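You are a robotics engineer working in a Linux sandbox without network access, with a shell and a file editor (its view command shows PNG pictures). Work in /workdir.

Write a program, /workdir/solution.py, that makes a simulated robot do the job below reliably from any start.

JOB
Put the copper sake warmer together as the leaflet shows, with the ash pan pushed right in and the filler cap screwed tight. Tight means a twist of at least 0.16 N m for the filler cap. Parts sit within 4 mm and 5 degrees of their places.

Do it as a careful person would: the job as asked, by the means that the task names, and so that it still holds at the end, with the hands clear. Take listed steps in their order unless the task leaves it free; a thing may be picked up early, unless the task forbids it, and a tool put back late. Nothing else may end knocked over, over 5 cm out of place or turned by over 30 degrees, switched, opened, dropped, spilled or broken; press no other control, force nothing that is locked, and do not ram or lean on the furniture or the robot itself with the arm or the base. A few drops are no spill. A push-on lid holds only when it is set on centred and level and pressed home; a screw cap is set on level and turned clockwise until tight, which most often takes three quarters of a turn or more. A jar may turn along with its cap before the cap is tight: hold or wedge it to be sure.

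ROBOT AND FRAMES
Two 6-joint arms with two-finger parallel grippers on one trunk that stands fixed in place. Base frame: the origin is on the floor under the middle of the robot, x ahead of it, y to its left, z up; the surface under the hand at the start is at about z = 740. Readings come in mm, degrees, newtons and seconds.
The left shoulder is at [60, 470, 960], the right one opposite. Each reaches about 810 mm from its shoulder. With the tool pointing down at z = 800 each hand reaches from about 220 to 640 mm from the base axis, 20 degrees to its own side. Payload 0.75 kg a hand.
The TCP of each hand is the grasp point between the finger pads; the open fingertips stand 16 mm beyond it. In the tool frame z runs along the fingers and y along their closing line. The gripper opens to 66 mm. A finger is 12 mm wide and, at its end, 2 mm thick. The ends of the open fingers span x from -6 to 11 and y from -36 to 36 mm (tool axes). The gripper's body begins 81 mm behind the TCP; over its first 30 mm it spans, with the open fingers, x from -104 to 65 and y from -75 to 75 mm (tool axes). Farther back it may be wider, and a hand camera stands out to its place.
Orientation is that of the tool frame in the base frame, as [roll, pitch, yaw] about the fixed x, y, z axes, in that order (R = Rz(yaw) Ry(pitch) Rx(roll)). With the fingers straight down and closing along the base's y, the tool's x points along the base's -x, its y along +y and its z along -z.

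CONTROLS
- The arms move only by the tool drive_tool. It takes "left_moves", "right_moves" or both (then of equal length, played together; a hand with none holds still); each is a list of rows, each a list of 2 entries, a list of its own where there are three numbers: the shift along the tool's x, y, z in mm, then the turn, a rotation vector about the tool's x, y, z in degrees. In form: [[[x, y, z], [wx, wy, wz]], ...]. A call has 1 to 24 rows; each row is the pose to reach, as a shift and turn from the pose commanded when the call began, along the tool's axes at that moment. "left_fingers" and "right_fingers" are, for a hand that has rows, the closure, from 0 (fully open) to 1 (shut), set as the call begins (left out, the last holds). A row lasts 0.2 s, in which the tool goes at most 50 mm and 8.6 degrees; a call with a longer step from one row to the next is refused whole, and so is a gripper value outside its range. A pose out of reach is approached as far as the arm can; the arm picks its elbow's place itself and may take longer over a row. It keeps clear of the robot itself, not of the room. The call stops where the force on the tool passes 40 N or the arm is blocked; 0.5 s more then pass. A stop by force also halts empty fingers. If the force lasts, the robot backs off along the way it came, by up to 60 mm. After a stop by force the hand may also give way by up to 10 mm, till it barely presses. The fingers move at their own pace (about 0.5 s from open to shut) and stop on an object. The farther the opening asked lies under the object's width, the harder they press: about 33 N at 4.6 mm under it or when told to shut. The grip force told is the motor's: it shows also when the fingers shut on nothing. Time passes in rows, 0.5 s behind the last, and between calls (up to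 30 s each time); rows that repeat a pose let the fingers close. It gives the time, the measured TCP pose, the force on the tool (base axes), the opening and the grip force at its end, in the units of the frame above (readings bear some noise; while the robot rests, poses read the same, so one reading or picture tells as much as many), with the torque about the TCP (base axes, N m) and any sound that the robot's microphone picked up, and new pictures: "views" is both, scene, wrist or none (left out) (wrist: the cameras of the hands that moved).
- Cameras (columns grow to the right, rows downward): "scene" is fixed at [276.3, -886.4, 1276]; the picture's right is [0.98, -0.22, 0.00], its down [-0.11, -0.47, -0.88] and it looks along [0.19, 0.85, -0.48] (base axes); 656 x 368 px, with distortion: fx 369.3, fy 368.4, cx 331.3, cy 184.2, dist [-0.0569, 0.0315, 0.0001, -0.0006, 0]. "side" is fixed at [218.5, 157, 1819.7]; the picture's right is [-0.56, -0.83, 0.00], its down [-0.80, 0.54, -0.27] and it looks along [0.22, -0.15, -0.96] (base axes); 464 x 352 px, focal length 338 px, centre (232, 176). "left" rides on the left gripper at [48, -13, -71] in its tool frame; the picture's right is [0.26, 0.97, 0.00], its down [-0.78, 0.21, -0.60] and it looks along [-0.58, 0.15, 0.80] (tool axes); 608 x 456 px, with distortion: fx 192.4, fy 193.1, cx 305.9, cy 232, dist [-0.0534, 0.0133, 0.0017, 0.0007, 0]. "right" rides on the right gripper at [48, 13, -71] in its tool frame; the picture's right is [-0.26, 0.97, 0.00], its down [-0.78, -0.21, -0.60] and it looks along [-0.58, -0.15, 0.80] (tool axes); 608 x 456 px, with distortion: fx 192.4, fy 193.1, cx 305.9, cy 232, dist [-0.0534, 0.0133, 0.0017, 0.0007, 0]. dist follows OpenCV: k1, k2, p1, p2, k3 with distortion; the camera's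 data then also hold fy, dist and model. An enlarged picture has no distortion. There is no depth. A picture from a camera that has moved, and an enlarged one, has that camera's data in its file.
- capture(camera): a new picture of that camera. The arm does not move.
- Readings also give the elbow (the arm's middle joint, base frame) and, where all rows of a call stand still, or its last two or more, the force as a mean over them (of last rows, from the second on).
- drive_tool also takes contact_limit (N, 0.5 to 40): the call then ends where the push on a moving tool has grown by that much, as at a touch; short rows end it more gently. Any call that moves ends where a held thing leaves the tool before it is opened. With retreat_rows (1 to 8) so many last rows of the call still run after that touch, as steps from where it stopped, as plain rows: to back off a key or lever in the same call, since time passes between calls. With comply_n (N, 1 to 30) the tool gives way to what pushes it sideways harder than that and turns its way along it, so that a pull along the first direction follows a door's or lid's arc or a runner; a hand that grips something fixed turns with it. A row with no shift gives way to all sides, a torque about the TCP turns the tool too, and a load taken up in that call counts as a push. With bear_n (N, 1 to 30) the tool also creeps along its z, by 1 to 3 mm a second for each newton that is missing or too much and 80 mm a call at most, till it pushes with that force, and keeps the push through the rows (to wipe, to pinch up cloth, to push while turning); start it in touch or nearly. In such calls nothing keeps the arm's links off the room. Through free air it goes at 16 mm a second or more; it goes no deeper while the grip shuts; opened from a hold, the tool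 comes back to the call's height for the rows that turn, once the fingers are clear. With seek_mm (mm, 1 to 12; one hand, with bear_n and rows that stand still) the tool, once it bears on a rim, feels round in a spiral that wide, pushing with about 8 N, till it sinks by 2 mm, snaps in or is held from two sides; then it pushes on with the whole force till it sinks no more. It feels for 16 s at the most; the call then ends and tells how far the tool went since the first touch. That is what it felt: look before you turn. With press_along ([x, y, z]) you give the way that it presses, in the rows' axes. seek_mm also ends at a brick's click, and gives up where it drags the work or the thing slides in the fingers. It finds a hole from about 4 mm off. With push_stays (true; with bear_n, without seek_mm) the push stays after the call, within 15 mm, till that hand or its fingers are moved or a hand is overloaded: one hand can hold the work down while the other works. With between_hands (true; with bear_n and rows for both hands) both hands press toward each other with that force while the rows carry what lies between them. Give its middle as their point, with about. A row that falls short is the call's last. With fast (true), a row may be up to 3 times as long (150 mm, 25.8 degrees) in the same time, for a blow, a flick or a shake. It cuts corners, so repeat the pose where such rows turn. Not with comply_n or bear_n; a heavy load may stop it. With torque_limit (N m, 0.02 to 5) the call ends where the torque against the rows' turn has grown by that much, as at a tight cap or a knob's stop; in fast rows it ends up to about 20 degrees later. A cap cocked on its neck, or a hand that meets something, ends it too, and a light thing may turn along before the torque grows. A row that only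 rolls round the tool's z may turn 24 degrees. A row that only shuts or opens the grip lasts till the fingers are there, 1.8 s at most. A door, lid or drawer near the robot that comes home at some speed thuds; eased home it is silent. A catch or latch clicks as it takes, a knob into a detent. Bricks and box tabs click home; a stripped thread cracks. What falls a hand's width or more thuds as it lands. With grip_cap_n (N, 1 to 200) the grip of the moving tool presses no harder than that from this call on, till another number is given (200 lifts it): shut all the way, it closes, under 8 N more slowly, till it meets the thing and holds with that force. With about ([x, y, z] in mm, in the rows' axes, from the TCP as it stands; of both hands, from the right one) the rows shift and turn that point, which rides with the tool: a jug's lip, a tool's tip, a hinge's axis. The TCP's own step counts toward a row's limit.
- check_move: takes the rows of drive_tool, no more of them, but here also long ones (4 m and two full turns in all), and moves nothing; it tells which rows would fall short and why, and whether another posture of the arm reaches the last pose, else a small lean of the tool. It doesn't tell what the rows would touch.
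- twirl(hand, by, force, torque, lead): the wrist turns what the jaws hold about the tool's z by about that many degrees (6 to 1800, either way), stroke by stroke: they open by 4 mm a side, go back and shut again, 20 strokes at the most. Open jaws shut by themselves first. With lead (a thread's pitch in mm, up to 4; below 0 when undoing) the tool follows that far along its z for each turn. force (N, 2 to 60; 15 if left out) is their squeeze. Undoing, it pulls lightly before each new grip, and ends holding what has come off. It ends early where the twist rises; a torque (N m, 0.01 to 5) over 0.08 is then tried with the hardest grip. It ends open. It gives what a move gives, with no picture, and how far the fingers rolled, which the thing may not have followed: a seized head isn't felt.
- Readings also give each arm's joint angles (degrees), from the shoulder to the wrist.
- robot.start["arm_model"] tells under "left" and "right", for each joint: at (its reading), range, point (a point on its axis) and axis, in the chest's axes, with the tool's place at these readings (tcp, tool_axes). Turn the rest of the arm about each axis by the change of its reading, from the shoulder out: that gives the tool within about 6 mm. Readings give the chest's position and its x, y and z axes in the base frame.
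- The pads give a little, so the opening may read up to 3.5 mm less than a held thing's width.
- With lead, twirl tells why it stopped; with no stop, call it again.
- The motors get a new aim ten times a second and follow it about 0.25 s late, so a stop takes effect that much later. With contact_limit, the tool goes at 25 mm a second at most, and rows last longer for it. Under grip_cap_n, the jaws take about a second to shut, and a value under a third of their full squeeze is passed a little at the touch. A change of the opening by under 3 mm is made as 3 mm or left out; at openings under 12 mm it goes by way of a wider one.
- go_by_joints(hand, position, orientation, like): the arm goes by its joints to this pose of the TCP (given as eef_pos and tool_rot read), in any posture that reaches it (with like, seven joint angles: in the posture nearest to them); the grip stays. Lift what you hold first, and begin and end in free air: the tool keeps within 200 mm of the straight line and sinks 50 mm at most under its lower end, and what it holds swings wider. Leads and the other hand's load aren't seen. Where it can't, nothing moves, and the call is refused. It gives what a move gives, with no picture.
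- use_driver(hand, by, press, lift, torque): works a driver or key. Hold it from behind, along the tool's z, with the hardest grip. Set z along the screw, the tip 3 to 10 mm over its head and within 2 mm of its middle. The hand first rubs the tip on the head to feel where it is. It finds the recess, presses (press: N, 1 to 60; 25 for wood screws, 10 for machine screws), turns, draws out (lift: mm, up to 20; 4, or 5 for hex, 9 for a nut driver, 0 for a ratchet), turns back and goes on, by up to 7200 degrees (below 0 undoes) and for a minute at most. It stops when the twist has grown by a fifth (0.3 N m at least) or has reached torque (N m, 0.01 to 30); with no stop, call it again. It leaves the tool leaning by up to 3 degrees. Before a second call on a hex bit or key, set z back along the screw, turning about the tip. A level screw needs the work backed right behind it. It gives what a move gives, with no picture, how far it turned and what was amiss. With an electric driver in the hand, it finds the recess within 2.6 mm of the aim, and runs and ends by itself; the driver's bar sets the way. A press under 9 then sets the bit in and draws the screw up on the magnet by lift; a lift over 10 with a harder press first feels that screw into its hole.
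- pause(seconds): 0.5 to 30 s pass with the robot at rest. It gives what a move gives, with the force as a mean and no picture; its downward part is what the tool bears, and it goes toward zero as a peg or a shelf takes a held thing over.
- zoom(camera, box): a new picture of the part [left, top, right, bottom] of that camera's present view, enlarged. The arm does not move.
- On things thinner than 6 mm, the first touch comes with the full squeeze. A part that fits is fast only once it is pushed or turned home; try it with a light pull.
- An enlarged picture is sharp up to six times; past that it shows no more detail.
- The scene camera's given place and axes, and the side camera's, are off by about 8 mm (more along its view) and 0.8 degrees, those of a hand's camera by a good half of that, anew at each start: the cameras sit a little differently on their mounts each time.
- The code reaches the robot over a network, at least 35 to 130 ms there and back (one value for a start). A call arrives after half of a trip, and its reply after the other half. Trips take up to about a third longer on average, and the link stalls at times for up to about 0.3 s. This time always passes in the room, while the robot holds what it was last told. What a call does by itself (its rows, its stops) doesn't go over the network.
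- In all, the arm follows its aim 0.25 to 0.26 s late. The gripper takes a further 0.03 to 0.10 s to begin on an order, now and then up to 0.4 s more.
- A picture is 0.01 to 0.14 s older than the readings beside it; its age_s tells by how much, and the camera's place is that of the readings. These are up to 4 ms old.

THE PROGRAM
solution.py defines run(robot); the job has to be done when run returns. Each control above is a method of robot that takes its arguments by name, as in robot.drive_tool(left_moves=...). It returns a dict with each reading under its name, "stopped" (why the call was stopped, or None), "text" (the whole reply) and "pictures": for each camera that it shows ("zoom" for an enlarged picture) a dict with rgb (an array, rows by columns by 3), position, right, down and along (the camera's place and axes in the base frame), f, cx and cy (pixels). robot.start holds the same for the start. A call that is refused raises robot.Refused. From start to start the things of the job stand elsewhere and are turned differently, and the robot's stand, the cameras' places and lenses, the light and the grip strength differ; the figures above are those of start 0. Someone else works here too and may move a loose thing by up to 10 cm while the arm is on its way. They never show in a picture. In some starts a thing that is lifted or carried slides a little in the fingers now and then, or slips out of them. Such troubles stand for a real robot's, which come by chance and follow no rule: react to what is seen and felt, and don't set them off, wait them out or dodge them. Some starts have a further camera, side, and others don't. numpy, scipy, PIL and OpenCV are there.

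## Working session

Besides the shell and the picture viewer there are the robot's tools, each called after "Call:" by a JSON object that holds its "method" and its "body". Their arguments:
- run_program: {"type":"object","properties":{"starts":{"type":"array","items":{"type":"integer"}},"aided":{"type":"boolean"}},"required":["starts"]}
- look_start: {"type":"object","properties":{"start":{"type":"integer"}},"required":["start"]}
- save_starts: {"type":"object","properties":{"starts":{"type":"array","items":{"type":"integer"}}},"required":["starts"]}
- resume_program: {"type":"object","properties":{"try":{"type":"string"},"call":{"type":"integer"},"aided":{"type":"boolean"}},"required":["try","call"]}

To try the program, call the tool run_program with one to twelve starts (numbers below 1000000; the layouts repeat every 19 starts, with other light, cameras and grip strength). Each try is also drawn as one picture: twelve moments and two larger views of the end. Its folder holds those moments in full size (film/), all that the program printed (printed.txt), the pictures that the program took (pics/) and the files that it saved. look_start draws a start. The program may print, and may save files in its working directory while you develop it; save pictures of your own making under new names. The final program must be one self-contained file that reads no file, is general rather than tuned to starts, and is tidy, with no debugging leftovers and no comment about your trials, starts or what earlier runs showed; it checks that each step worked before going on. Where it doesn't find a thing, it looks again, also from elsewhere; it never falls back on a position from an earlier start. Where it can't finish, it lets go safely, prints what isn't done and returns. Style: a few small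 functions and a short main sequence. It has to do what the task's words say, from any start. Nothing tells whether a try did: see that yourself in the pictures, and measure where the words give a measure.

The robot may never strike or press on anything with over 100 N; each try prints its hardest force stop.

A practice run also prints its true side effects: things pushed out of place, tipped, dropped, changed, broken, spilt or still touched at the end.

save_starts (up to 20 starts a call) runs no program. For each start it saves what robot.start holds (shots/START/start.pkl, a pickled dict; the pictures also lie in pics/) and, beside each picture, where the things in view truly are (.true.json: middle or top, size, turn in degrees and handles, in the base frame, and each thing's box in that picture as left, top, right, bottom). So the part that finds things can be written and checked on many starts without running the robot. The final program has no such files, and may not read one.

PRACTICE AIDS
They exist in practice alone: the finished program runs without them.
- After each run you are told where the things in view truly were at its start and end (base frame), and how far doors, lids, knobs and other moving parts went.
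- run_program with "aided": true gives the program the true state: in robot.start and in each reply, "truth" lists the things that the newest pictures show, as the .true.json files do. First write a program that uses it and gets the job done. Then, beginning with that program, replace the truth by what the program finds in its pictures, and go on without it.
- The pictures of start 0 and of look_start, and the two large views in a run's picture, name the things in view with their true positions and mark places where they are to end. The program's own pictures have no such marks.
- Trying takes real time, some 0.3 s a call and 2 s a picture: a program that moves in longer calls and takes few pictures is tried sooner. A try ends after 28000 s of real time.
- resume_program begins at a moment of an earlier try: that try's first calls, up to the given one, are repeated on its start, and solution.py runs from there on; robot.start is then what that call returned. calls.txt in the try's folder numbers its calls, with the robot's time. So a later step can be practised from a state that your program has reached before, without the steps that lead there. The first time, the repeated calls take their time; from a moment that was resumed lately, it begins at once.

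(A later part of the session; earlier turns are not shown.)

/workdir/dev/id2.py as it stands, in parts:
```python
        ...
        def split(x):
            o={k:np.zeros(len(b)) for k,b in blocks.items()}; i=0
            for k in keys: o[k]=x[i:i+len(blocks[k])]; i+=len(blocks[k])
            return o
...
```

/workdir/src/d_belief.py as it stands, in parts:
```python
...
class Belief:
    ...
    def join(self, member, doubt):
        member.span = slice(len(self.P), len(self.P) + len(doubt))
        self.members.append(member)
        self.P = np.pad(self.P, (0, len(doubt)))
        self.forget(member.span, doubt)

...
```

Call:
{"method": "run_program", "body": {"starts": [77,78,79,80,81,82,83,84,85,86]}}

```text
start 77: the program ran to its end; ended at 904 s after 611 calls; force stops 0; side effects: none; picture: runs/082_start77/film.png
truly, at the start (base frame, mm): copper warmer body middle [631.0, -73.0, 809.0], turned -67.0 degrees; ash pan middle [512.0, 196.0, 755.0], turned -87.0 degrees; iron fire pot middle [527.0, 335.0, 778.0], turned -92.0 degrees; charcoal briquette middle [417.0, 305.0, 763.0], turned -114.0 degrees; snack grill middle [697.0, 223.0, 772.0], turned 25.0 degrees; bath cover middle [433.0, -392.0, 757.0], turned -110.0 degrees; tin beaker middle [618.0, -300.0, 798.0], turned -73.0 degrees; beaker lid middle [346.0, -24.0, 754.0], turned -118.0 degrees; tin beaker middle [629.0, -419.0, 798.0], turned -114.0 degrees; beaker lid middle [356.0, -192.0, 754.0], turned -91.0 degrees; sake thermometer middle [629.0, 354.0, 786.0], turned -90.0 degrees; filler cap middle [427.0, 29.0, 749.0], turned -97.0 degrees
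truly, at the end (base frame, mm): copper warmer body middle [462.0, 15.0, 809.0], turned -120.0 degrees; ash pan middle [473.0, 123.0, 768.0], turned -120.0 degrees; iron fire pot middle [511.0, 102.0, 844.0], turned -123.0 degrees; charcoal briquette middle [511.0, 102.0, 875.0], turned -130.0 degrees; snack grill middle [512.0, 101.0, 882.0], turned 60.0 degrees; bath cover middle [449.0, -6.0, 876.0], turned -120.0 degrees; tin beaker middle [487.0, 10.0, 842.0], turned -43.0 degrees; beaker lid middle [454.0, -47.0, 907.0], turned -150.0 degrees; tin beaker middle [454.0, -47.0, 842.0], turned -69.0 degrees; beaker lid middle [487.0, 10.0, 907.0], turned -152.0 degrees; sake thermometer middle [400.0, -19.0, 841.0], turned -121.0 degrees; filler cap middle [392.0, -104.0, 876.0], turned -83.0 degrees

start 78: the program ran to its end; ended at 924 s after 606 calls; force stops 0; side effects: none; picture: runs/082_start78/film.png
truly, at the start (base frame, mm): copper warmer body middle [563.0, -55.0, 809.0], turned -94.0 degrees; ash pan middle [530.0, 188.0, 755.0], turned -90.0 degrees; iron fire pot middle [527.0, 315.0, 778.0], turned -111.0 degrees; charcoal briquette middle [328.0, 192.0, 763.0], turned -103.0 degrees; snack grill middle [739.0, 222.0, 772.0], turned 12.0 degrees; bath cover middle [452.0, -389.0, 757.0], turned -75.0 degrees; tin beaker middle [588.0, -270.0, 798.0], turned -110.0 degrees; beaker lid middle [352.0, -30.0, 754.0], turned -88.0 degrees; tin beaker middle [632.0, -370.0, 798.0], turned -112.0 degrees; beaker lid middle [346.0, -107.0, 754.0], turned -79.0 degrees; sake thermometer middle [629.0, 354.0, 786.0], turned -90.0 degrees; filler cap middle [413.0, -46.0, 749.0], turned -99.0 degrees
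truly, at the end (base frame, mm): copper warmer body middle [462.0, -36.0, 809.0], turned -115.0 degrees; ash pan middle [465.0, 72.0, 768.0], turned -115.0 degrees; iron fire pot middle [504.0, 54.0, 844.0], turned -137.0 degrees; charcoal briquette middle [503.0, 55.0, 875.0], turned -113.0 degrees; snack grill middle [506.0, 53.0, 882.0], turned -115.0 degrees; bath cover middle [452.0, -59.0, 876.0], turned -115.0 degrees; tin beaker middle [487.0, -40.0, 842.0], turned -76.0 degrees; beaker lid middle [459.0, -100.0, 907.0], turned -113.0 degrees; tin beaker middle [460.0, -100.0, 842.0], turned -92.0 degrees; beaker lid middle [487.0, -40.0, 907.0], turned -118.0 degrees; sake thermometer middle [404.0, -76.0, 841.0], turned -114.0 degrees; filler cap middle [403.0, -161.0, 876.0], turned -122.0 degrees

start 79: the program ran to its end; ended at 960 s after 671 calls; force stops 0; side effects: none; picture: runs/082_start79/film.png
truly, at the start (base frame, mm): copper warmer body middle [656.0, 55.0, 809.0], turned -95.0 degrees; ash pan middle [390.0, 239.0, 755.0], turned -87.0 degrees; iron fire pot middle [529.0, 416.0, 778.0], turned -115.0 degrees; charcoal briquette middle [459.0, 324.0, 763.0], turned -98.0 degrees; snack grill middle [702.0, 308.0, 772.0], turned 10.0 degrees; bath cover middle [470.0, -297.0, 757.0], turned -125.0 degrees; tin beaker middle [617.0, -195.0, 798.0], turned -96.0 degrees; beaker lid middle [352.0, 74.0, 754.0], turned -106.0 degrees; tin beaker middle [616.0, -316.0, 798.0], turned -83.0 degrees; beaker lid middle [373.0, -79.0, 754.0], turned -53.0 degrees; sake thermometer middle [629.0, 454.0, 786.0], turned -90.0 degrees; filler cap middle [468.0, 67.0, 749.0], turned -66.0 degrees
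truly, at the end (base frame, mm): copper warmer body middle [468.0, 1.0, 809.0], turned -110.0 degrees; ash pan middle [460.0, 110.0, 768.0], turned -110.0 degrees; iron fire pot middle [502.0, 96.0, 844.0], turned -150.0 degrees; charcoal briquette middle [502.0, 96.0, 875.0], turned -119.0 degrees; snack grill middle [503.0, 94.0, 882.0], turned -110.0 degrees; bath cover middle [460.0, -22.0, 876.0], turned -110.0 degrees; tin beaker middle [494.0, 0.0, 842.0], turned -89.0 degrees; beaker lid middle [470.0, -62.0, 907.0], turned -126.0 degrees; tin beaker middle [471.0, -62.0, 842.0], turned -59.0 degrees; beaker lid middle [494.0, 0.0, 907.0], turned -120.0 degrees; sake thermometer middle [413.0, -44.0, 841.0], turned -111.0 degrees; filler cap middle [421.0, -128.0, 876.0], turned -7.0 degrees

start 80: the program ran to its end; ended at 917 s after 623 calls; force stops 0; side effects: none; picture: runs/082_start80/film.png
truly, at the start (base frame, mm): copper warmer body middle [585.0, -84.0, 809.0], turned -96.0 degrees; ash pan middle [399.0, 166.0, 755.0], turned -66.0 degrees; iron fire pot middle [551.0, 287.0, 778.0], turned -85.0 degrees; charcoal briquette middle [395.0, 285.0, 763.0], turned -81.0 degrees; snack grill middle [715.0, 158.0, 772.0], turned 28.0 degrees; bath cover middle [446.0, -384.0, 757.0], turned -60.0 degrees; tin beaker middle [628.0, -295.0, 798.0], turned -101.0 degrees; beaker lid middle [399.0, -130.0, 754.0], turned -91.0 degrees; tin beaker middle [604.0, -397.0, 798.0], turned -63.0 degrees; beaker lid middle [434.0, -221.0, 754.0], turned -117.0 degrees; sake thermometer middle [629.0, 354.0, 786.0], turned -90.0 degrees; filler cap middle [406.0, -72.0, 749.0], turned -90.0 degrees
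truly, at the end (base frame, mm): copper warmer body middle [456.0, 5.0, 809.0], turned -122.0 degrees; ash pan middle [472.0, 113.0, 768.0], turned -122.0 degrees; iron fire pot middle [511.0, 89.0, 844.0], turned -102.0 degrees; charcoal briquette middle [511.0, 89.0, 875.0], turned -83.0 degrees; snack grill middle [511.0, 89.0, 882.0], turned 58.0 degrees; bath cover middle [443.0, -16.0, 876.0], turned -122.0 degrees; tin beaker middle [445.0, -56.0, 842.0], turned -73.0 degrees; beaker lid middle [445.0, -56.0, 907.0], turned -91.0 degrees; tin beaker middle [480.0, 1.0, 842.0], turned -6.0 degrees; beaker lid middle [481.0, 1.0, 907.0], turned -104.0 degrees; sake thermometer middle [394.0, -27.0, 841.0], turned -121.0 degrees; filler cap middle [383.0, -111.0, 876.0], turned 64.0 degrees

start 81: the program ran to its end; ended at 1066 s after 760 calls; force stops 1, the hardest at 40 N; side effects: none; picture: runs/082_start81/film.png
truly, at the start (base frame, mm): copper warmer body middle [621.0, 46.0, 809.0], turned -67.0 degrees; ash pan middle [397.0, 182.0, 755.0], turned -94.0 degrees; iron fire pot middle [551.0, 448.0, 778.0], turned -78.0 degrees; charcoal briquette middle [541.0, 353.0, 763.0], turned -129.0 degrees; snack grill middle [648.0, 306.0, 772.0], turned 7.0 degrees; bath cover middle [392.0, -263.0, 757.0], turned -102.0 degrees; tin beaker middle [548.0, -174.0, 798.0], turned -61.0 degrees; beaker lid middle [420.0, -56.0, 754.0], turned -82.0 degrees; tin beaker middle [553.0, -326.0, 798.0], turned -54.0 degrees; beaker lid middle [421.0, -130.0, 754.0], turned -100.0 degrees; sake thermometer middle [629.0, 454.0, 786.0], turned -90.0 degrees; filler cap middle [394.0, 68.0, 749.0], turned -69.0 degrees
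truly, at the end (base frame, mm): copper warmer body middle [475.0, -14.0, 809.0], turned -122.0 degrees; ash pan middle [489.0, 94.0, 768.0], turned -121.0 degrees; iron fire pot middle [526.0, 71.0, 844.0], turned -124.0 degrees; charcoal briquette middle [526.0, 70.0, 875.0], turned -162.0 degrees; snack grill middle [528.0, 71.0, 882.0], turned 58.0 degrees; bath cover middle [462.0, -35.0, 876.0], turned -121.0 degrees; tin beaker middle [464.0, -76.0, 842.0], turned -47.0 degrees; beaker lid middle [499.0, -18.0, 907.0], turned -85.0 degrees; tin beaker middle [499.0, -18.0, 842.0], turned -27.0 degrees; beaker lid middle [464.0, -77.0, 907.0], turned -147.0 degrees; sake thermometer middle [412.0, -47.0, 841.0], turned -121.0 degrees; filler cap middle [403.0, -131.0, 876.0], turned -90.0 degrees

start 82: the program ran to its end; ended at 918 s after 596 calls; force stops 0; side effects: none; picture: runs/082_start82/film.png
truly, at the start (base frame, mm): copper warmer body middle [582.0, -37.0, 809.0], turned -92.0 degrees; ash pan middle [407.0, 118.0, 755.0], turned -87.0 degrees; iron fire pot middle [551.0, 313.0, 778.0], turned -94.0 degrees; charcoal briquette middle [327.0, 209.0, 763.0], turned -96.0 degrees; snack grill middle [713.0, 225.0, 772.0], turned 39.0 degrees; bath cover middle [445.0, -347.0, 757.0], turned -86.0 degrees; tin beaker middle [581.0, -309.0, 798.0], turned -88.0 degrees; beaker lid middle [404.0, -93.0, 754.0], turned -82.0 degrees; tin beaker middle [562.0, -419.0, 798.0], turned -73.0 degrees; beaker lid middle [348.0, -190.0, 754.0], turned -69.0 degrees; sake thermometer middle [629.0, 354.0, 786.0], turned -90.0 degrees; filler cap middle [388.0, 25.0, 749.0], turned -73.0 degrees
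truly, at the end (base frame, mm): copper warmer body middle [471.0, -9.0, 809.0], turned -117.0 degrees; ash pan middle [477.0, 100.0, 768.0], turned -117.0 degrees; iron fire pot middle [517.0, 79.0, 844.0], turned -120.0 degrees; charcoal briquette middle [518.0, 79.0, 875.0], turned -94.0 degrees; snack grill middle [517.0, 79.0, 882.0], turned 62.0 degrees; bath cover middle [460.0, -31.0, 876.0], turned -117.0 degrees; tin beaker middle [465.0, -72.0, 842.0], turned -57.0 degrees; beaker lid middle [465.0, -73.0, 907.0], turned -94.0 degrees; tin beaker middle [496.0, -12.0, 842.0], turned -25.0 degrees; beaker lid middle [495.0, -12.0, 907.0], turned -125.0 degrees; sake thermometer middle [411.0, -47.0, 841.0], turned -117.0 degrees; filler cap middle [408.0, -131.0, 876.0], turned 26.0 degrees

start 83: the program ran to its end; ended at 959 s after 623 calls; force stops 0; side effects: none; picture: runs/082_start83/film.png
truly, at the start (base frame, mm): copper warmer body middle [628.0, 24.0, 809.0], turned -86.0 degrees; ash pan middle [409.0, 233.0, 755.0], turned -77.0 degrees; iron fire pot middle [553.0, 389.0, 778.0], turned -102.0 degrees; charcoal briquette middle [448.0, 408.0, 763.0], turned -58.0 degrees; snack grill middle [747.0, 316.0, 772.0], turned -14.0 degrees; bath cover middle [473.0, -297.0, 757.0], turned -78.0 degrees; tin beaker middle [644.0, -217.0, 798.0], turned -83.0 degrees; beaker lid middle [403.0, -40.0, 754.0], turned -76.0 degrees; tin beaker middle [595.0, -333.0, 798.0], turned -90.0 degrees; beaker lid middle [471.0, -136.0, 754.0], turned -98.0 degrees; sake thermometer middle [629.0, 454.0, 786.0], turned -90.0 degrees; filler cap middle [411.0, 95.0, 749.0], turned -70.0 degrees
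truly, at the end (base frame, mm): copper warmer body middle [468.0, 5.0, 809.0], turned -116.0 degrees; ash pan middle [473.0, 114.0, 768.0], turned -116.0 degrees; iron fire pot middle [512.0, 93.0, 844.0], turned -127.0 degrees; charcoal briquette middle [513.0, 93.0, 875.0], turned -83.0 degrees; snack grill middle [513.0, 93.0, 882.0], turned -116.0 degrees; bath cover middle [458.0, -17.0, 876.0], turned -116.0 degrees; tin beaker middle [465.0, -58.0, 842.0], turned -61.0 degrees; beaker lid middle [465.0, -57.0, 907.0], turned -71.0 degrees; tin beaker middle [494.0, 3.0, 842.0], turned -56.0 degrees; beaker lid middle [493.0, 2.0, 907.0], turned -153.0 degrees; sake thermometer middle [410.0, -33.0, 841.0], turned -117.0 degrees; filler cap middle [407.0, -118.0, 876.0], turned 12.0 degrees

start 84: the program ran to its end; ended at 993 s after 675 calls; force stops 0; side effects: none; picture: runs/082_start84/film.png
truly, at the start (base frame, mm): copper warmer body middle [648.0, -162.0, 809.0], turned -102.0 degrees; ash pan middle [421.0, 63.0, 755.0], turned -102.0 degrees; iron fire pot middle [523.0, 179.0, 778.0], turned -110.0 degrees; charcoal briquette middle [438.0, 230.0, 763.0], turned -87.0 degrees; snack grill middle [613.0, 108.0, 772.0], turned 4.0 degrees; bath cover middle [474.0, -460.0, 757.0], turned -97.0 degrees; tin beaker middle [645.0, -374.0, 798.0], turned -118.0 degrees; beaker lid middle [393.0, -246.0, 754.0], turned -125.0 degrees; tin beaker middle [603.0, -513.0, 798.0], turned -99.0 degrees; beaker lid middle [480.0, -321.0, 754.0], turned -70.0 degrees; sake thermometer middle [629.0, 254.0, 786.0], turned -90.0 degrees; filler cap middle [431.0, -85.0, 749.0], turned -53.0 degrees
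truly, at the end (base frame, mm): copper warmer body middle [463.0, -18.0, 809.0], turned -113.0 degrees; ash pan middle [460.0, 91.0, 768.0], turned -113.0 degrees; iron fire pot middle [501.0, 74.0, 844.0], turned -74.0 degrees; charcoal briquette middle [500.0, 75.0, 875.0], turned -95.0 degrees; snack grill middle [501.0, 74.0, 882.0], turned 67.0 degrees; bath cover middle [454.0, -41.0, 876.0], turned -113.0 degrees; tin beaker middle [488.0, -20.0, 842.0], turned -96.0 degrees; beaker lid middle [462.0, -80.0, 907.0], turned -120.0 degrees; tin beaker middle [462.0, -80.0, 842.0], turned -63.0 degrees; beaker lid middle [488.0, -20.0, 907.0], turned -43.0 degrees; sake thermometer middle [406.0, -61.0, 841.0], turned -113.0 degrees; filler cap middle [409.0, -145.0, 876.0], turned -82.0 degrees

start 85: the program ran to its end; ended at 918 s after 599 calls; force stops 0; side effects: none; picture: runs/082_start85/film.png
truly, at the start (base frame, mm): copper warmer body middle [570.0, -40.0, 809.0], turned -89.0 degrees; ash pan middle [446.0, 184.0, 755.0], turned -87.0 degrees; iron fire pot middle [544.0, 289.0, 778.0], turned -88.0 degrees; charcoal briquette middle [418.0, 310.0, 763.0], turned -64.0 degrees; snack grill middle [643.0, 192.0, 772.0], turned -3.0 degrees; bath cover middle [504.0, -390.0, 757.0], turned -94.0 degrees; tin beaker middle [630.0, -258.0, 798.0], turned -92.0 degrees; beaker lid middle [368.0, -43.0, 754.0], turned -89.0 degrees; tin beaker middle [643.0, -327.0, 798.0], turned -97.0 degrees; beaker lid middle [453.0, -188.0, 754.0], turned -101.0 degrees; sake thermometer middle [629.0, 354.0, 786.0], turned -90.0 degrees; filler cap middle [421.0, 61.0, 749.0], turned -90.0 degrees
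truly, at the end (base frame, mm): copper warmer body middle [466.0, -6.0, 809.0], turned -113.0 degrees; ash pan middle [465.0, 103.0, 768.0], turned -113.0 degrees; iron fire pot middle [506.0, 84.0, 844.0], turned -113.0 degrees; charcoal briquette middle [506.0, 83.0, 875.0], turned -73.0 degrees; snack grill middle [507.0, 85.0, 882.0], turned 66.0 degrees; bath cover middle [456.0, -29.0, 876.0], turned -113.0 degrees; tin beaker middle [491.0, -6.0, 842.0], turned -24.0 degrees; beaker lid middle [465.0, -68.0, 907.0], turned -127.0 degrees; tin beaker middle [466.0, -68.0, 842.0], turned -74.0 degrees; beaker lid middle [490.0, -7.0, 907.0], turned -139.0 degrees; sake thermometer middle [409.0, -49.0, 841.0], turned -113.0 degrees; filler cap middle [411.0, -132.0, 876.0], turned -64.0 degrees

start 86: the program ran to its end; ended at 963 s after 651 calls; force stops 0; side effects: none; picture: runs/082_start86/film.png
truly, at the start (base frame, mm): copper warmer body middle [629.0, 64.0, 809.0], turned -77.0 degrees; ash pan middle [405.0, 217.0, 755.0], turned -55.0 degrees; iron fire pot middle [557.0, 391.0, 778.0], turned -78.0 degrees; charcoal briquette middle [378.0, 388.0, 763.0], turned -108.0 degrees; snack grill middle [638.0, 354.0, 772.0], turned 3.0 degrees; bath cover middle [417.0, -273.0, 757.0], turned -62.0 degrees; tin beaker middle [684.0, -155.0, 798.0], turned -124.0 degrees; beaker lid middle [347.0, 82.0, 754.0], turned -78.0 degrees; tin beaker middle [560.0, -307.0, 798.0], turned -102.0 degrees; beaker lid middle [462.0, -102.0, 754.0], turned -59.0 degrees; sake thermometer middle [629.0, 454.0, 786.0], turned -90.0 degrees; filler cap middle [483.0, 21.0, 749.0], turned -91.0 degrees
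truly, at the end (base frame, mm): copper warmer body middle [474.0, 8.0, 809.0], turned -111.0 degrees; ash pan middle [467.0, 117.0, 768.0], turned -111.0 degrees; iron fire pot middle [508.0, 102.0, 844.0], turned -106.0 degrees; charcoal briquette middle [507.0, 102.0, 875.0], turned -131.0 degrees; snack grill middle [509.0, 102.0, 882.0], turned 70.0 degrees; bath cover middle [466.0, -14.0, 876.0], turned -111.0 degrees; tin beaker middle [477.0, -54.0, 842.0], turned -116.0 degrees; beaker lid middle [477.0, -54.0, 907.0], turned 151.0 degrees; tin beaker middle [498.0, 8.0, 842.0], turned -76.0 degrees; beaker lid middle [499.0, 8.0, 907.0], turned -125.0 degrees; sake thermometer middle [419.0, -35.0, 841.0], turned -110.0 degrees; filler cap middle [425.0, -121.0, 876.0], turned -88.0 degrees
```

```bash
cd /workdir; ls runs/082_start81 | head -20; for d in runs/082_start*; do echo $d $(cat $d/printed.txt | wc -c); done; head -c 1500 runs/082_start81/calls.txt; echo; grep -n -i "stop" runs/082_start81/calls.txt | head
```

```text
calls.txt
film
film.png
pics
printed.txt
solution.py
runs/082_start77 0
runs/082_start78 0
runs/082_start79 0
runs/082_start80 0
runs/082_start81 0
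runs/082_start82 0
runs/082_start83 0
runs/082_start84 0
runs/082_start85 0
runs/082_start86 0
1 4.0 s drive_tool
2 6.5 s drive_tool
3 6.6 s zoom
4 12.9 s drive_tool
5 12.9 s zoom
6 16.2 s drive_tool
7 16.3 s zoom
8 19.9 s drive_tool
9 20.0 s zoom
10 22.6 s drive_tool
11 22.7 s zoom
12 25.4 s drive_tool
13 25.4 s zoom
14 27.9 s drive_tool
15 30.6 s drive_tool
16 33.4 s drive_tool
17 33.4 s zoom
18 36.6 s drive_tool
19 36.7 s zoom
20 40.2 s drive_tool
21 40.2 s zoom
22 43.9 s drive_tool
23 44.0 s zoom
24 46.6 s drive_tool
25 46.7 s zoom
26 49.1 s drive_tool
27 49.2 s zoom
28 74.1 s drive_tool
29 75.7 s drive_tool
30 79.0 s drive_tool
31 81.2 s drive_tool
32 81.2 s zoom
33 83.1 s drive_tool
34 83.1 s zoom
35 85.0 s drive_tool
36 86.1 s drive_tool
37 87.3 s drive_tool
38 88.8 s drive_tool
39 90.8 s drive_tool
40 90.8 s zoom
41 92.7 s drive_tool
42 94.9 s drive_tool
43 97.0 s drive_tool
44 97.1 s zoom
45 99.0 s drive_tool
46 100.1 s drive_tool
47 101.5 s drive_tool
48 103.2 s drive_tool
49 103.3 s zoom
50 107.2 s drive_tool
51 109.6 s drive_tool
52 111.1 s drive_tool
53 115.1 s drive_tool
54 116.7 s drive_tool
55 116.7 s zoom
56 118.6 s drive_tool
57 118.6 s zoom
58 120.3 s drive_tool
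59 121.8 s drive_tool
60 123.8 s drive_tool
61 123.8 s zoom
62 125.8 s drive_tool
63 127.3 s drive_tool
64 129.3 s drive_tool
65 129.3 s zoom
66 131.2 s drive_tool
67 132.4 s drive_tool
68 133.9 s drive_tool
69 135.7 s drive_tool
70 135.8 s zoom
71 139.6 s drive_tool
72 141.4 s drive_tool
73 144.2 s drive_tool
74 146.3 s drive_tool
75 146.4 s zoom
76 148.2 s drive_tool
77 148.3 s zoom
78 149.
```

View /workdir/runs/082_start81/film.png

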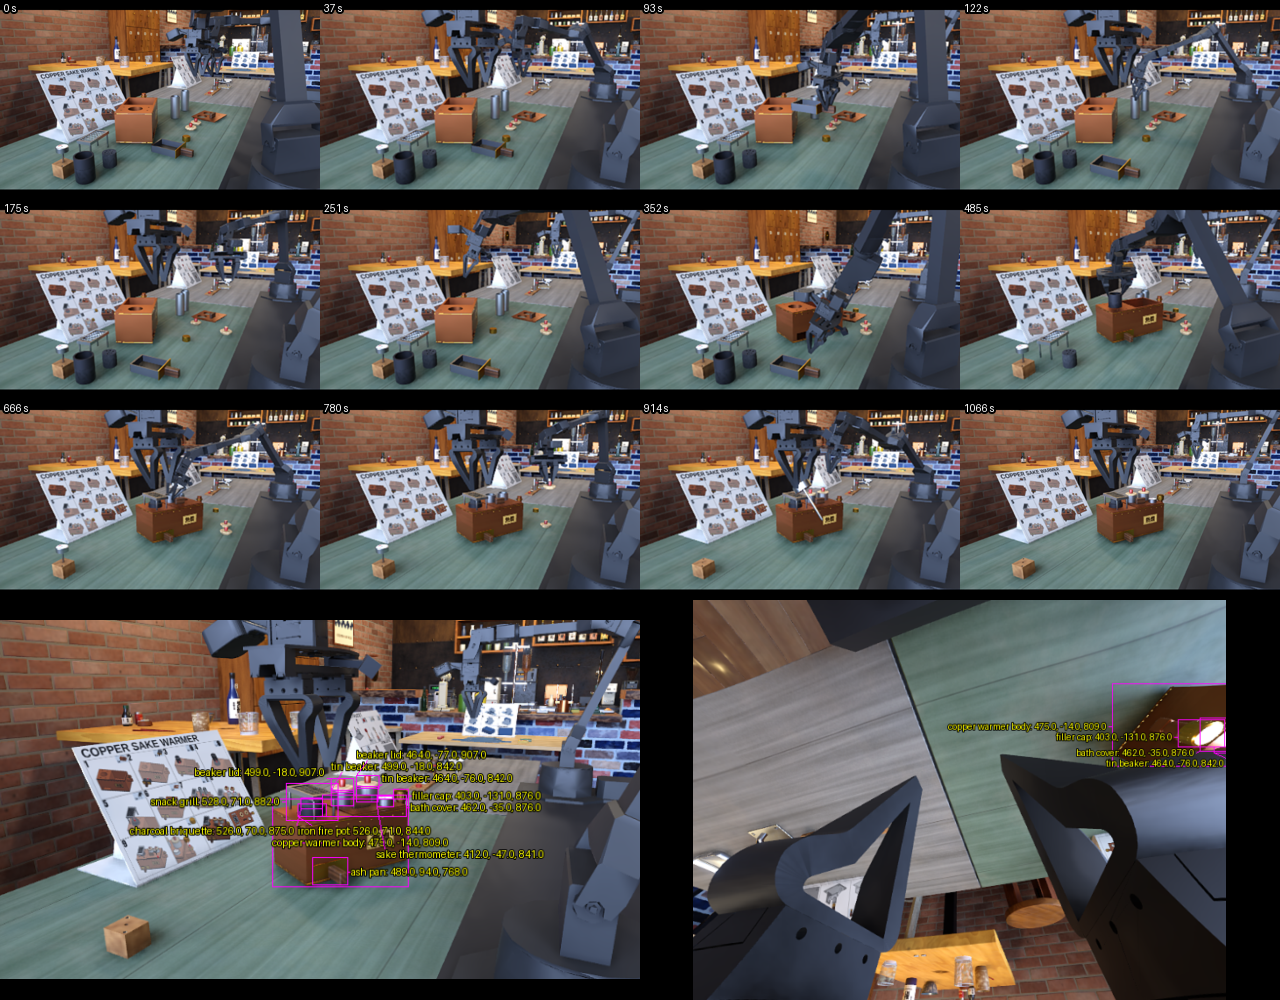

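```bash
cd /workdir; cat > dev/end082.txt <<'E'
77 462 15 -120 473 123 768 -120 511 102 844 511 102 875 512 101 882 60 449 -6 876 -120 487 10 842 454 -47 842 487 10 907 454 -47 907 400 -19 841 -121 392 -104 876
78 462 -36 -115 465 72 768 -115 504 54 844 503 55 875 506 53 882 -115 452 -59 876 -115 487 -40 842 460 -100 842 487 -40 907 459 -100 907 404 -76 841 -114 403 -161 876
79 468 1 -110 460 110 768 -110 502 96 844 502 96 875 503 94 882 -110 460 -22 876 -110 494 0 842 471 -62 842 494 0 907 470 -62 907 413 -44 841 -111 421 -128 876
80 456 5 -122 472 113 768 -122 511 89 844 511 89 875 511 89 882 58 443 -16 876 -122 480 1 842 445 -56 842 481 1 907 445 -56 907 394 -27 841 -121 383 -111 876
81 475 -14 -122 489 94 768 -121 526 71 844 526 70 875 528 71 882 58 462 -35 876 -121 499 -18 842 464 -76 842 499 -18 907 464 -77 907 412 -47 841 -121 403 -131 876
82 471 -9 -117 477 100 768 -117 517 79 844 518 79 875 517 79 882 62 460 -31 876 -117 496 -12 842 465 -72 842 495 -12 907 465 -73 907 411 -47 841 -117 408 -131 876
83 468 5 -116 473 114 768 -116 512 93 844 513 93 875 513 93 882 -116 458 -17 876 -116 494 3 842 465 -58 842 493 2 907 465 -57 907 410 -33 841 -117 407 -118 876
84 463 -18 -113 460 91 768 -113 501 74 844 500 75 875 501 74 882 67 454 -41 876 -113 488 -20 842 462 -80 842 488 -20 907 462 -80 907 406 -61 841 -113 409 -145 876
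85 466 -6 -113 465 103 768 -113 506 84 844 506 83 875 507 85 882 66 456 -29 876 -113 491 -6 842 466 -68 842 490 -7 907 465 -68 907 409 -49 841 -113 411 -132 876
86 474 8 -111 467 117 768 -111 508 102 844 507 102 875 509 102 882 70 466 -14 876 -111 498 8 842 477 -54 842 499 8 907 477 -54 907 419 -35 841 -110 425 -121 876
E
cat > dev/measure.py <<'E'
import sys,numpy as np
# nominal middles in the body's frame; the body's reported middle is 27.7 mm along x from the frame origin
names=[('pan',4,(-72,-43.8,768)),('pot',3,(-72,0,844)),('briq',3,(-72,0,875)),('grill',4,(-72,0,882)),('cover',4,(52.1,0,876)),('bk1',3,(19.1,23.7,842)),('bk2',3,(85.1,23.7,842)),('lid1',3,(19.1,23.7,907)),('lid2',3,(85.1,23.7,907)),('therm',4,(88.1,-37.3,841)),('cap',3,(165.5,0,876))]
for line in open(sys.argv[1]):
    v=list(map(float,line.split())); s,bx,by,yaw=v[:4]; v=v[4:]; a=np.radians(yaw); R=np.array([[np.cos(a),np.sin(a)],[-np.sin(a),np.cos(a)]]); out=[]
    for n,k,nom in names:
        p=v[:k]; v=v[k:]; q=R@(np.array(p[:2])-(bx,by))+(27.7,0)
        e=np.r_[q,p[2]]-nom
        out.append('%s %.1f'%(n,np.linalg.norm(e))+('/%d°'%((p[3]-yaw+90)%180-90) if k==4 else '')+('(%.1f,%.1f)'%tuple(e[:2]) if n=='pan' else ''))
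    print(int(s),' '.join(out))
E
python3 dev/measure.py dev/end082.txt; grep -v "s drive_tool$\|s zoom$" runs/082_start81/calls.txt
```

```text
77 pan 0.9/0°(0.7,-0.7) pot 1.1 briq 1.1 grill 0.4/0° cover 0.8/0° bk1 0.6 bk2 0.5 lid1 0.6 lid2 0.5 therm 0.6/-1° cap 1.2
78 pan 1.0/0°(0.6,0.9) pot 0.4 briq 1.3 grill 2.3/0° cover 0.9/0° bk1 1.8 bk2 2.1 lid1 1.8 lid2 2.0 therm 1.7/1° cap 0.8
79 pan 1.0/0°(0.0,-1.0) pot 1.3 briq 1.3 grill 1.1/0° cover 0.4/0° bk1 1.3 bk2 1.0 lid1 1.3 lid2 1.1 therm 1.2/-1° cap 0.5
80 pan 0.4/0°(-0.4,0.1) pot 2.2 briq 2.2 grill 2.2/0° cover 0.3/0° bk1 1.4 bk2 0.7 lid1 1.3 lid2 0.7 therm 1.7/1° cap 0.9
81 pan 1.7/1°(0.7,-1.6) pot 1.9 briq 1.9 grill 0.5/0° cover 0.3/1° bk1 1.4 bk2 1.0 lid1 1.4 lid2 1.9 therm 1.7/1° cap 1.0
82 pan 0.4/0°(-0.1,-0.3) pot 1.1 briq 1.9 grill 1.1/-1° cover 0.3/0° bk1 0.1 bk2 1.5 lid1 1.0 lid2 2.3 therm 1.3/0° cap 0.9
83 pan 0.7/0°(-0.5,0.5) pot 1.6 briq 2.1 grill 2.1/0° cover 0.7/0° bk1 1.1 bk2 1.3 lid1 0.3 lid2 0.9 therm 2.0/-1° cap 1.0
84 pan 1.6/0°(0.5,-1.6) pot 1.0 briq 2.3 grill 1.0/0° cover 0.8/0° bk1 0.7 bk2 0.4 lid1 0.7 lid2 0.4 therm 2.2/0° cap 0.2
85 pan 0.4/0°(-0.2,0.3) pot 2.1 briq 3.0 grill 2.2/-1° cover 0.7/0° bk1 1.4 bk2 0.6 lid1 1.2 lid2 0.4 therm 2.2/0° cap 1.4
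86 pan 1.9/0°(0.4,-1.8) pot 2.0 briq 2.9 grill 1.2/1° cover 1.1/0° bk1 1.3 bk2 1.4 lid1 0.5 lid2 1.4 therm 1.5/1° cap 0.5
```

```bash
cd /workdir; cp solution.py dev/solution_082.py; cp -r src dev/src_082; cat dev/sol.sh; cat dev/hooks.py; cat dev/sum.sh dev/tc.sh; dev/sol.sh - 99 8; cat solution.py
```

```text
#!/bin/bash
# sol.sh CKRUN FIRST LAST TRIES  |  sol.sh - LAST TRIES     (ck_k is saved before step k; 0 survey 1 body 2 pan 3 pot 4 briq 5 grill 6 cover 7,8 beakers 9,10 lids 11 therm 12 cap)
if [ "$1" = "-" ]; then C="go(robot,last=$2,tries=$3)"; else D=$(ls -d /workdir/runs/$1*|head -1); C="go(robot,'$D/ck_$2.pkl',$2,$3,$4)"; grep -h "CHECKPOINT $2\$" $D/trace.txt; fi
printf "import sys; sys.path.insert(0,'/workdir/dev')\nfrom hooks import *\ndef run(robot): $C\n" > /workdir/solution.py
"""Logging, overlays and checkpoints for practice runs."""
from dbg import *
import re,rec,os,traceback,copy,sys
LOG=open('trace.txt','w'); CASES=open('cases.pkl','wb'); ST={'S':None,'R':None,'view':None,'drawn':[],'base':0}
def say(*a):
    print('#%d'%(ST['R'].n+ST['base']),*a,file=LOG,flush=True)
def flush():
    v=ST['view']
    if v is not None and ST['drawn']:
        os.makedirs('ov',exist_ok=True)
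        im=(255*(v.rgb[:,:,::-1]/255.)**.6).astype(np.uint8)
        for px,col in ST['drawn']:
            for u in px: cv2.circle(im,tuple((u*16).round().astype(int)),40 if col==(255,0,255) else 9,col,-1,cv2.LINE_AA,4)
        cv2.imwrite('ov/%03d.jpg'%v.n,im,[1,92])
    ST['view']=None; ST['drawn']=[]
_view=Arm.view
def view(s,points=None):
    flush(); v=_view(s,points); v.n=ST['R'].n+ST['base']; ST['view']=v
    o=[a for a in ST['S'].arms if a is not s][0]; P=apply(inv(v.T)@o.world,hand_points(o.opening)); P=P[v.contains(P)]
    if len(P): ST['drawn'].append((v.pixels(P),(255,0,255)))
    return v
Arm.view=view
_match=Scene.match; _compare=Scene.compare
def compare(s,v,t,*a):
    r=_compare(s,v,t,*a); ST['last']=r; ST.setdefault('all',[]).append(r[0]); return r
def record(s,v,t,before,sh,ok,note=''):
    if v is ST['view'] and sh is not None:
        key=lambda x:getattr(x,'name',None) or v.arm.opening
        others=[x for x in s.known()+[v.arm.fingers] if x is not t]
        pickle.dump(dict(n=v.n-ST['base'],name=key(t),prior=before,T=inv(v.arm.camera.world)@t.world,ok=ok,share=sh,cam=v.arm.camera.world,carrier=getattr(t.carrier,'name',None),screens=[(key(x),inv(x.world)@v.arm.camera.world) for x in others]),CASES); CASES.flush()
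        T=inv(v.arm.camera.world)@t.world; E=visible(v,t.shape,T,s.screens(v.arm,t))
        ST['drawn'].append((v.pixels(apply(T,E[:,:3])),(0,255,0) if ok else (0,0,255)))
        if not ST.get('quiet') and (t is not v.arm.fingers or sh<.5): say('  see',v.arm.name[0],getattr(t,'name','fingers'),note or '%.2f'%sh,'n%d'%len(E),gap(before,T).round(1) if ok else 'NO')
def match(s,v,t,*a,**k):
    before=inv(v.arm.camera.world)@t.world; ok=_match(s,v,t,*a,**k); record(s,v,t,before,ST['last'][0],ok); return ok
_rec=Scene.recognise
def recognise(s,v,t,*a,**k):
    before=inv(v.arm.camera.world)@t.world; ST['all']=[]; ok=False
    try: r=_rec(s,v,t,*a,**k); ok=True; return r
    finally:
        sh=[x for x in ST['all'] if x is not None]
        if sh: record(s,v,t,before,max(sh),ok,'/'.join('%.2f'%x for x in sh))
        else: say('  see',v.arm.name[0],t.name,'hidden')
Scene.match=match; Scene.compare=compare; Scene.recognise=recognise
_tour=Scene.tour
def tour(s,*a):
    ST['quiet']=True; r=_tour(s,*a); ST['quiet']=False; return r
Scene.tour=tour
_glide=Arm.glide
def glide(s,goal,speed,force):
    w=s.world; x=_glide(s,goal,speed,force); r=ST['R'].last; m=re.search(r'\(row \d+: ([^;(]*)',r['text'])
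    if not ST.get('quiet') or m or x: say('  mv',s.name[0],twist(w,goal)[:3].round(0),'miss',twist(goal,s.world).round(1),'F',np.round(r[s.name+'_wrist_force']),'w%.1f'%s.opening,'' if force is None else 'f%.0f'%norm(force),'STOP '+x[-90:] if x else '','SHORT '+m.group(1) if m else '')
    return x
Arm.glide=glide
_grip=Arm.grip
def grip(s,o,*a,**k):
    _grip(s,o,*a,**k); say('  grip',o,'->',s.opening)
Arm.grip=grip
def traced(name):
    f=getattr(M,name)
    def g(*a,**k):
        say(name,*[x.name for x in a if hasattr(x,'name')],*['tilt%.0f hd%.0f'%(np.degrees(np.arccos(-x[2,2])),heading(x[:3,1])-90) for x in a if name=='take' and isinstance(x,np.ndarray)]); return f(*a,**k)
    setattr(M,name,g)
for n in ('take','set_aside','turn_up','carry','leave','line_up','seat','draw_near','recover','slide_in','screw_on'):
    if hasattr(M,n): traced(n)
_short=M.shortfall
def shortfall(*a):
    r=_short(*a); say('  off %.1f short %.1f'%r); return r
M.shortfall=shortfall
def save(S,tag):
    R=S.robot; S.robot=None
    for a in S.arms: a.robot=None
    pickle.dump((S,R.n+ST['base']),open('ck_%s.pkl'%tag,'wb')); S.robot=R
    for a in S.arms: a.robot=R
    say('CHECKPOINT',tag)
def begin(robot,ck=None):
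    R=ST['R']=rec.Recorder(robot)
    if ck is None: S=Scene(R)
    else:
        S,ST['base']=pickle.load(open(ck,'rb')); S.robot=R; S.whim=0; S.ends=getattr(S,'ends',[-550,440])
        for a in S.arms: a.robot=R
        F=Scene(rec_fake())
        for a in S.arms:
            a.fingers.shape=finger_shape(a.drawn); a.pressing=getattr(a,'pressing',False); a.wrist=getattr(a,'wrist',0)
            if a.name+'_eef_pos' in robot.start: a.note(robot.start)
            if not hasattr(a,'mount'):
                st=next(rec.entries(os.path.dirname(ck)+'/log.pkl'))[2]; a.mount=Arm(Fake(st),Belief(),a.name).mount
        for p,q in zip(S.parts,F.parts):
            for k,v in vars(q).items():
                if k not in('belief','carrier','T','span','found','hold','origin') and not isinstance(v,(Thing,Arm)): setattr(p,k,v)
            p.arm=getattr(S,q.arm.name); p.origin=getattr(p,'origin',None)
            if isinstance(p.carrier,Part): p.shape=p.seated
    ST['S']=S; return S
def rec_fake(): return Fake(pickle.load(open('/workdir/shots/0/start.pkl','rb')))
class guard:
    def __enter__(s): return s
    def __exit__(s,t,e,tb):
        flush()
        if t: say(''.join(traceback.format_exception(t,e,tb)[-4:])); print('FAILED',repr(e)[:200])
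        return True

_leave=M.leave
def leave(S,part,host,place,*a):
    try: _leave(S,part,host,place,*a)
    finally: say('LEFT',part.name,gap(place,part.T).round(1))
M.leave=leave
_spin=Arm.spin
def spin(s,a,*r,**k):
    x=_spin(s,a,*r,**k); say('  spin %.0f j6 %.1f M %.2f z %.1f w%.1f'%(a,s.wrist,x[s.name+'_wrist_torque'][2],s.reading[2,3],s.opening),(x['stopped'] or '')[:50]); return x
Arm.spin=spin
_call=Arm.call
def call(s,*a,**k):
    r=_call(s,*a,**k)
    for l in r['text'].split('\n'):
        if 'sound' in l or 'heard' in l: say('SOUND',l)
    return r
Arm.call=call
_recover=M.recover
def recover(S,e):
    say('SETBACK',e); print('#%d'%(ST['R'].n+ST['base']),e); _recover(S,e)
M.recover=recover
def go(robot,ck=None,first=0,last=99,tries=2):
    """ck_k is saved before step k; step 0 is the survey"""
    S=begin(robot,ck)
    with guard():
        for k,(name,step) in enumerate(M.steps(S)):
            if not first<=k<=last: continue
            e=M.persist(S,step,tries)
            if e: say('GAVE UP',name,e); print('GAVE UP',name,'#%d'%(ST['R'].n+ST['base']),e); break
            say('DONE',name); save(S,str(k+1))
        M.persist(S,partial(M.withdraw,S),2)
def go_missing(robot,ck,call,index,first,last,tries=3):
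    """resumes after a part has slipped"""
    S=begin(robot,ck); ST['base']=call
    for a in S.arms: a.command=a.reading
    with guard():
        M.recover(S,Missing(S.parts[index]))
        for k,(name,step) in enumerate(M.steps(S)):
            if not first<=k<=last: continue
            e=M.persist(S,step,tries)
            if e: say('GAVE UP',name,e); print('GAVE UP',name,e); break
            say('DONE',name)
        M.persist(S,partial(M.withdraw,S),2)
_support=Scene.support
def support(s,part,T,views,doubt):
    r=_support(s,part,T,views,doubt)
    ST.setdefault('sup',[]).append((round(float(r),2),part.fallen,*T[:2,3].astype(int).tolist()))
    return r
Scene.support=support
_disc=Scene.discover
def discover(s,part,tours,enough,*a):
    ST['sup']=[]; r=_disc(s,part,tours,enough,*a); say('  discover',part.name,enough,r,part.world[:2,3].round(),sorted(ST['sup'])[::-1][:4]); return r
Scene.discover=discover
_open=Scene.openness
def openness(s,part,views,end):
    r=_open(s,part,views,end); say('  openness',end,'%.2f'%r); return r
Scene.openness=openness
def lay_down(S,part,yaw):
    """practice only: leans a part past its tipping point and lets go"""
    arm=part.arm; T0=part.world; lean={'beaker':35,'fire pot':50,'briquette':60,'grill':38}[part.name]
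    goals=[pose(T0[:3,3]+[dx,0,min(27,part.radius)*np.sin(np.radians(lean))+3],UP*yaw)@pose(turn=(0,lean,0))@t for t in part.turns for dx in (0,-40,-80)]
    M.pick_up(S,arm,part,goals,25*UP,STEEP_TILTS); g=M.carry(S,part,goals,25*UP); M.bring(part,g,speed=40); M.let_go(arm,66)
    print('laid',part.name,g[:3,3].round(),round(heading(g[:,2]))); part.put(T0,[1]*6)
def go_fallen(robot,ck,step,index,yaws):
    S=begin(robot,ck); part=S.parts[index]
    with guard():
        for yaw in yaws:
            lay_down(S,part,yaw); M.recover(S,Missing(part)); print('found',part.fallen,part.world[:3,3].round(),round(heading(part.world[:,0])))
            def up():
                while part.fallen: M.turn_up(S,part)
            e=M.persist(S,up,3); print('stood',e,part.world[:3,3].round())
        print(M.persist(S,list(M.steps(S))[step][1],3))
        M.persist(S,partial(M.withdraw,S),2)
def go_drop(robot,ck,step,index,height,shift=(0,0),last=None):
    """practice only: lets a part fall from a height, then goes on"""
    S=begin(robot,ck); part=S.parts[index]; arm=part.arm
    with guard():
        M.pick_up(S,arm,part,[pose((430,250*np.sign(arm.shoulder[1]),900))@t for t in Part.__dict__.get('x',[pose(turn=UP*a) for a in range(0,360,30)])],25*UP,range(0,35,5))
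        arm.move(arm.within_reach(pose((*shift,height-60))@arm.world)); arm.grip(arm.opening+8); arm.call('pause',seconds=3)
        if last is None:
            arm.move(raised(arm.world,60)); S.tour(arm,[(part.world[0,3]-70,abs(part.world[1,3]),1000,0,10)]); return
        print('dropped at',ST['R'].n+ST['base'])
        def first():
            if not first.done: first.done=True; raise Missing(part)
            list(M.steps(S))[step][1]()
        first.done=False; print(M.persist(S,first,5)); M.persist(S,partial(M.withdraw,S),2)
def go_jam(robot,ck,first,last,offsets):
    """practice only: skips the entry check, with the part off its mouth"""
    real=M.enter; offsets=list(offsets)
    def enter(scene,part,host,mouth,way,eyes,within,**k):
        o=offsets.pop(0) if offsets else None
        if o is None: return real(scene,part,host,mouth,way,eyes,within,**k)
        M.line_up(scene,part,host,pose((*o,0))@mouth,way,eyes,within); M.push(part,host.world@pose((*o,-4))@mouth,-2.5*UP,8); say('FORCED',o)
    M.enter=enter; go(robot,ck,first,last,5)
def go_falls(robot,ck,plan):
    """practice only: plan = {step: (part index, yaws)}"""
    S=begin(robot,ck)
    with guard():
        for step in range(min(plan),max(plan)+1):
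            index,yaws=plan.get(step,(0,[])); part=S.parts[index]
            for yaw in yaws:
                lay_down(S,part,yaw)
                def up():
                    if not up.done: up.done=True; raise Missing(part)
                    print('found',part.fallen,part.world[:3,3].round(),round(heading(part.world[:,0])))
                    while part.fallen: M.turn_up(S,part)
                up.done=False; e=M.persist(S,up,5); print('stood',e,part.world[:3,3].round())
                if e: return
            print(step,M.persist(S,list(M.steps(S))[step][1],4))
        M.persist(S,partial(M.withdraw,S),2)
#!/bin/bash
# sum.sh RUNPREFIX : short account of each try
for d in /workdir/runs/$1*; do echo "== $(basename $d)"; sed 's/  */ /g; s/\[ /[/g; s/\. /  /g; s/\.\]/]/g; s/  */ /g; s/ \]/]/g; s/-0 /0 /g' $d/trace.txt | awk '
/ LEFT /{sub(/LEFT /,""); printf "%s; ",$0; next}
/SETBACK|GAVE UP|SOUND|Error/{print "\n !! " substr($0,1,170); next}
/STOP|SHORT/{s=$0; sub(/miss.*w[0-9]/,"",s); print "\n  ! " substr(s,1,150)}
/ line_up /{lu[$3$4]++}
/ mv l .* f[0-9]/{match($0,/ f[0-9]+/); f=substr($0,RSTART+2,RLENGTH-2)+0; if(pan)pf=f}
/slide_in/{pan=1} /DONE the ash pan/{pan=0}
END{printf "\n pan force %s; entries:",pf; for(k in lu) if(lu[k]>1+(k~/beaker/)) printf " %s=%d",k,lu[k]; print ""}'; done
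#!/bin/bash
# compact trace
/workdir/dev/tr.sh $1 $2 $3 ${4:-125} | sed 's/ w[0-9.]* *$//; s/ see [lr] / /' | awk '{j=($2=="off"); printf "%s%s", (j?" | ":"\n"), (j? $3" "$5 : $0)}'; echo
import sys; sys.path.insert(0,'/workdir/dev')
from hooks import *
def run(robot): go(robot,last=99,tries=8)
```

Call:
{"method": "run_program", "body": {"starts": [81]}}

```text
start 81: the program ran to its end; ended at 927 s after 661 calls; force stops 2, the hardest at 40 N; side effects: none; picture: runs/083_start81/film.png
truly, at the start (base frame, mm): copper warmer body middle [621.0, 46.0, 809.0], turned -67.0 degrees; ash pan middle [397.0, 182.0, 755.0], turned -94.0 degrees; iron fire pot middle [551.0, 448.0, 778.0], turned -78.0 degrees; charcoal briquette middle [541.0, 353.0, 763.0], turned -129.0 degrees; snack grill middle [648.0, 306.0, 772.0], turned 7.0 degrees; bath cover middle [392.0, -263.0, 757.0], turned -102.0 degrees; tin beaker middle [548.0, -174.0, 798.0], turned -61.0 degrees; beaker lid middle [420.0, -56.0, 754.0], turned -82.0 degrees; tin beaker middle [553.0, -326.0, 798.0], turned -54.0 degrees; beaker lid middle [421.0, -130.0, 754.0], turned -100.0 degrees; sake thermometer middle [629.0, 454.0, 786.0], turned -90.0 degrees; filler cap middle [394.0, 68.0, 749.0], turned -69.0 degrees
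truly, at the end (base frame, mm): copper warmer body middle [470.0, -13.0, 809.0], turned -124.0 degrees; ash pan middle [488.0, 95.0, 768.0], turned -124.0 degrees; iron fire pot middle [525.0, 70.0, 844.0], turned -126.0 degrees; charcoal briquette middle [526.0, 70.0, 875.0], turned -163.0 degrees; snack grill middle [525.0, 69.0, 882.0], turned 56.0 degrees; bath cover middle [456.0, -34.0, 876.0], turned -124.0 degrees; tin beaker middle [457.0, -75.0, 842.0], turned -49.0 degrees; beaker lid middle [494.0, -18.0, 907.0], turned -90.0 degrees; tin beaker middle [494.0, -18.0, 842.0], turned -30.0 degrees; beaker lid middle [457.0, -76.0, 907.0], turned -134.0 degrees; sake thermometer middle [406.0, -44.0, 841.0], turned -124.0 degrees; filler cap middle [394.0, -127.0, 876.0], turned -85.0 degrees
```

```bash
cd /workdir; dev/sum.sh 083; dev/sum.sh 074_start70
```

```text
== 083_start81

  ! #140 mv r [-118 -15 -0] .4 f10 STOP at 40 N (the readings are from after the stop); the commanded pose is now the measured one 

  ! #227 mv l [2 -2 1] 5.4 f10 STOP at 40 N (the readings are from after the stop); the commanded pose is now the measured one 
#233 ash pan [-0.1 -0.2 -1 0.6 0.2 -0.1]; #273 fire pot [0.6 0.5 -0.4 0.5 0.8 0]; #302 briquette [-0.2 0.5 0.6 0.2 0 0]; #335 grill [0.2 -0.1 0.4 -0.5 0.2 -0]; #384 bath cover [0 -0.6 -1.7 -0.3 -0.1 0]; #419 beaker [0 0.6 1 -0.4 0 -0]; #477 beaker [-0.6 -0.2 1.3 0.2 -0.9 -0]; #527 beaker lid [0.2 0.1 -0.1 0.4 -0.5 0]; #553 beaker lid [-0.4 -0.1 -1.7 0.4 -0.7 0]; #596 thermometer [0.1 1 0.6 0.3 0.4 0]; #659 filler cap [-0.7 1.8 0.1 -0.2 -0.3 -0]; 
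 pan force 10; entries: beakerbath=4 bathcover=2 beakerlid=4
== 074_start70

  ! #130 mv l [-75 -25 0] .9 f10 STOP at 40 N (the readings are from after the stop); the commanded pose is now the measured one 

  ! #131 mv l [-142 -53 -0] .2 f10 STOP ped in row 11 (left hand): the arm was blocked; the commanded pose is now the measured one 

  ! #147 mv l [-60 -36 2] .2 f10 STOP pped in row 8 (left hand): the arm was blocked; the commanded pose is now the measured one 
#329 ash pan [-0.5 -0.4 -1.2 -0.3 -0.1 -0.1]; #374 fire pot [0.5 -0.7 0.2 -0.1 0.5 -0]; #415 briquette [0.5 -0.6 0.4 0.2 0.2 0]; #447 grill [-0.4 -0.9 -0.1 -0.2 0.3 -0.2]; #486 bath cover [0.5 -0.2 -0.8 0 0 0]; #516 beaker [-1.1 -0.4 -0.5 0 0.4 -0]; #555 beaker [-0.4 -1.2 0.5 -0.3 0.5 0]; #584 beaker lid [-0.1 0 0.7 0.2 -0.4 0]; #618 beaker lid [-0.1 0.2 0.4 0.4 -0.3 -0]; #652 thermometer [0.7 1.1 0 0 0 -0]; 
  ! #664 mv r [0 0 60] .0 STOP w 6 (right hand): the held thing left the tool; the commanded pose is now the measured one 

 !! #664 SETBACK the filler cap is not where it was
#734 filler cap [-0.3 0.5 -0.2 0.2 -0.1 -0]; 
 pan force 7; entries: beakerlid=3
```

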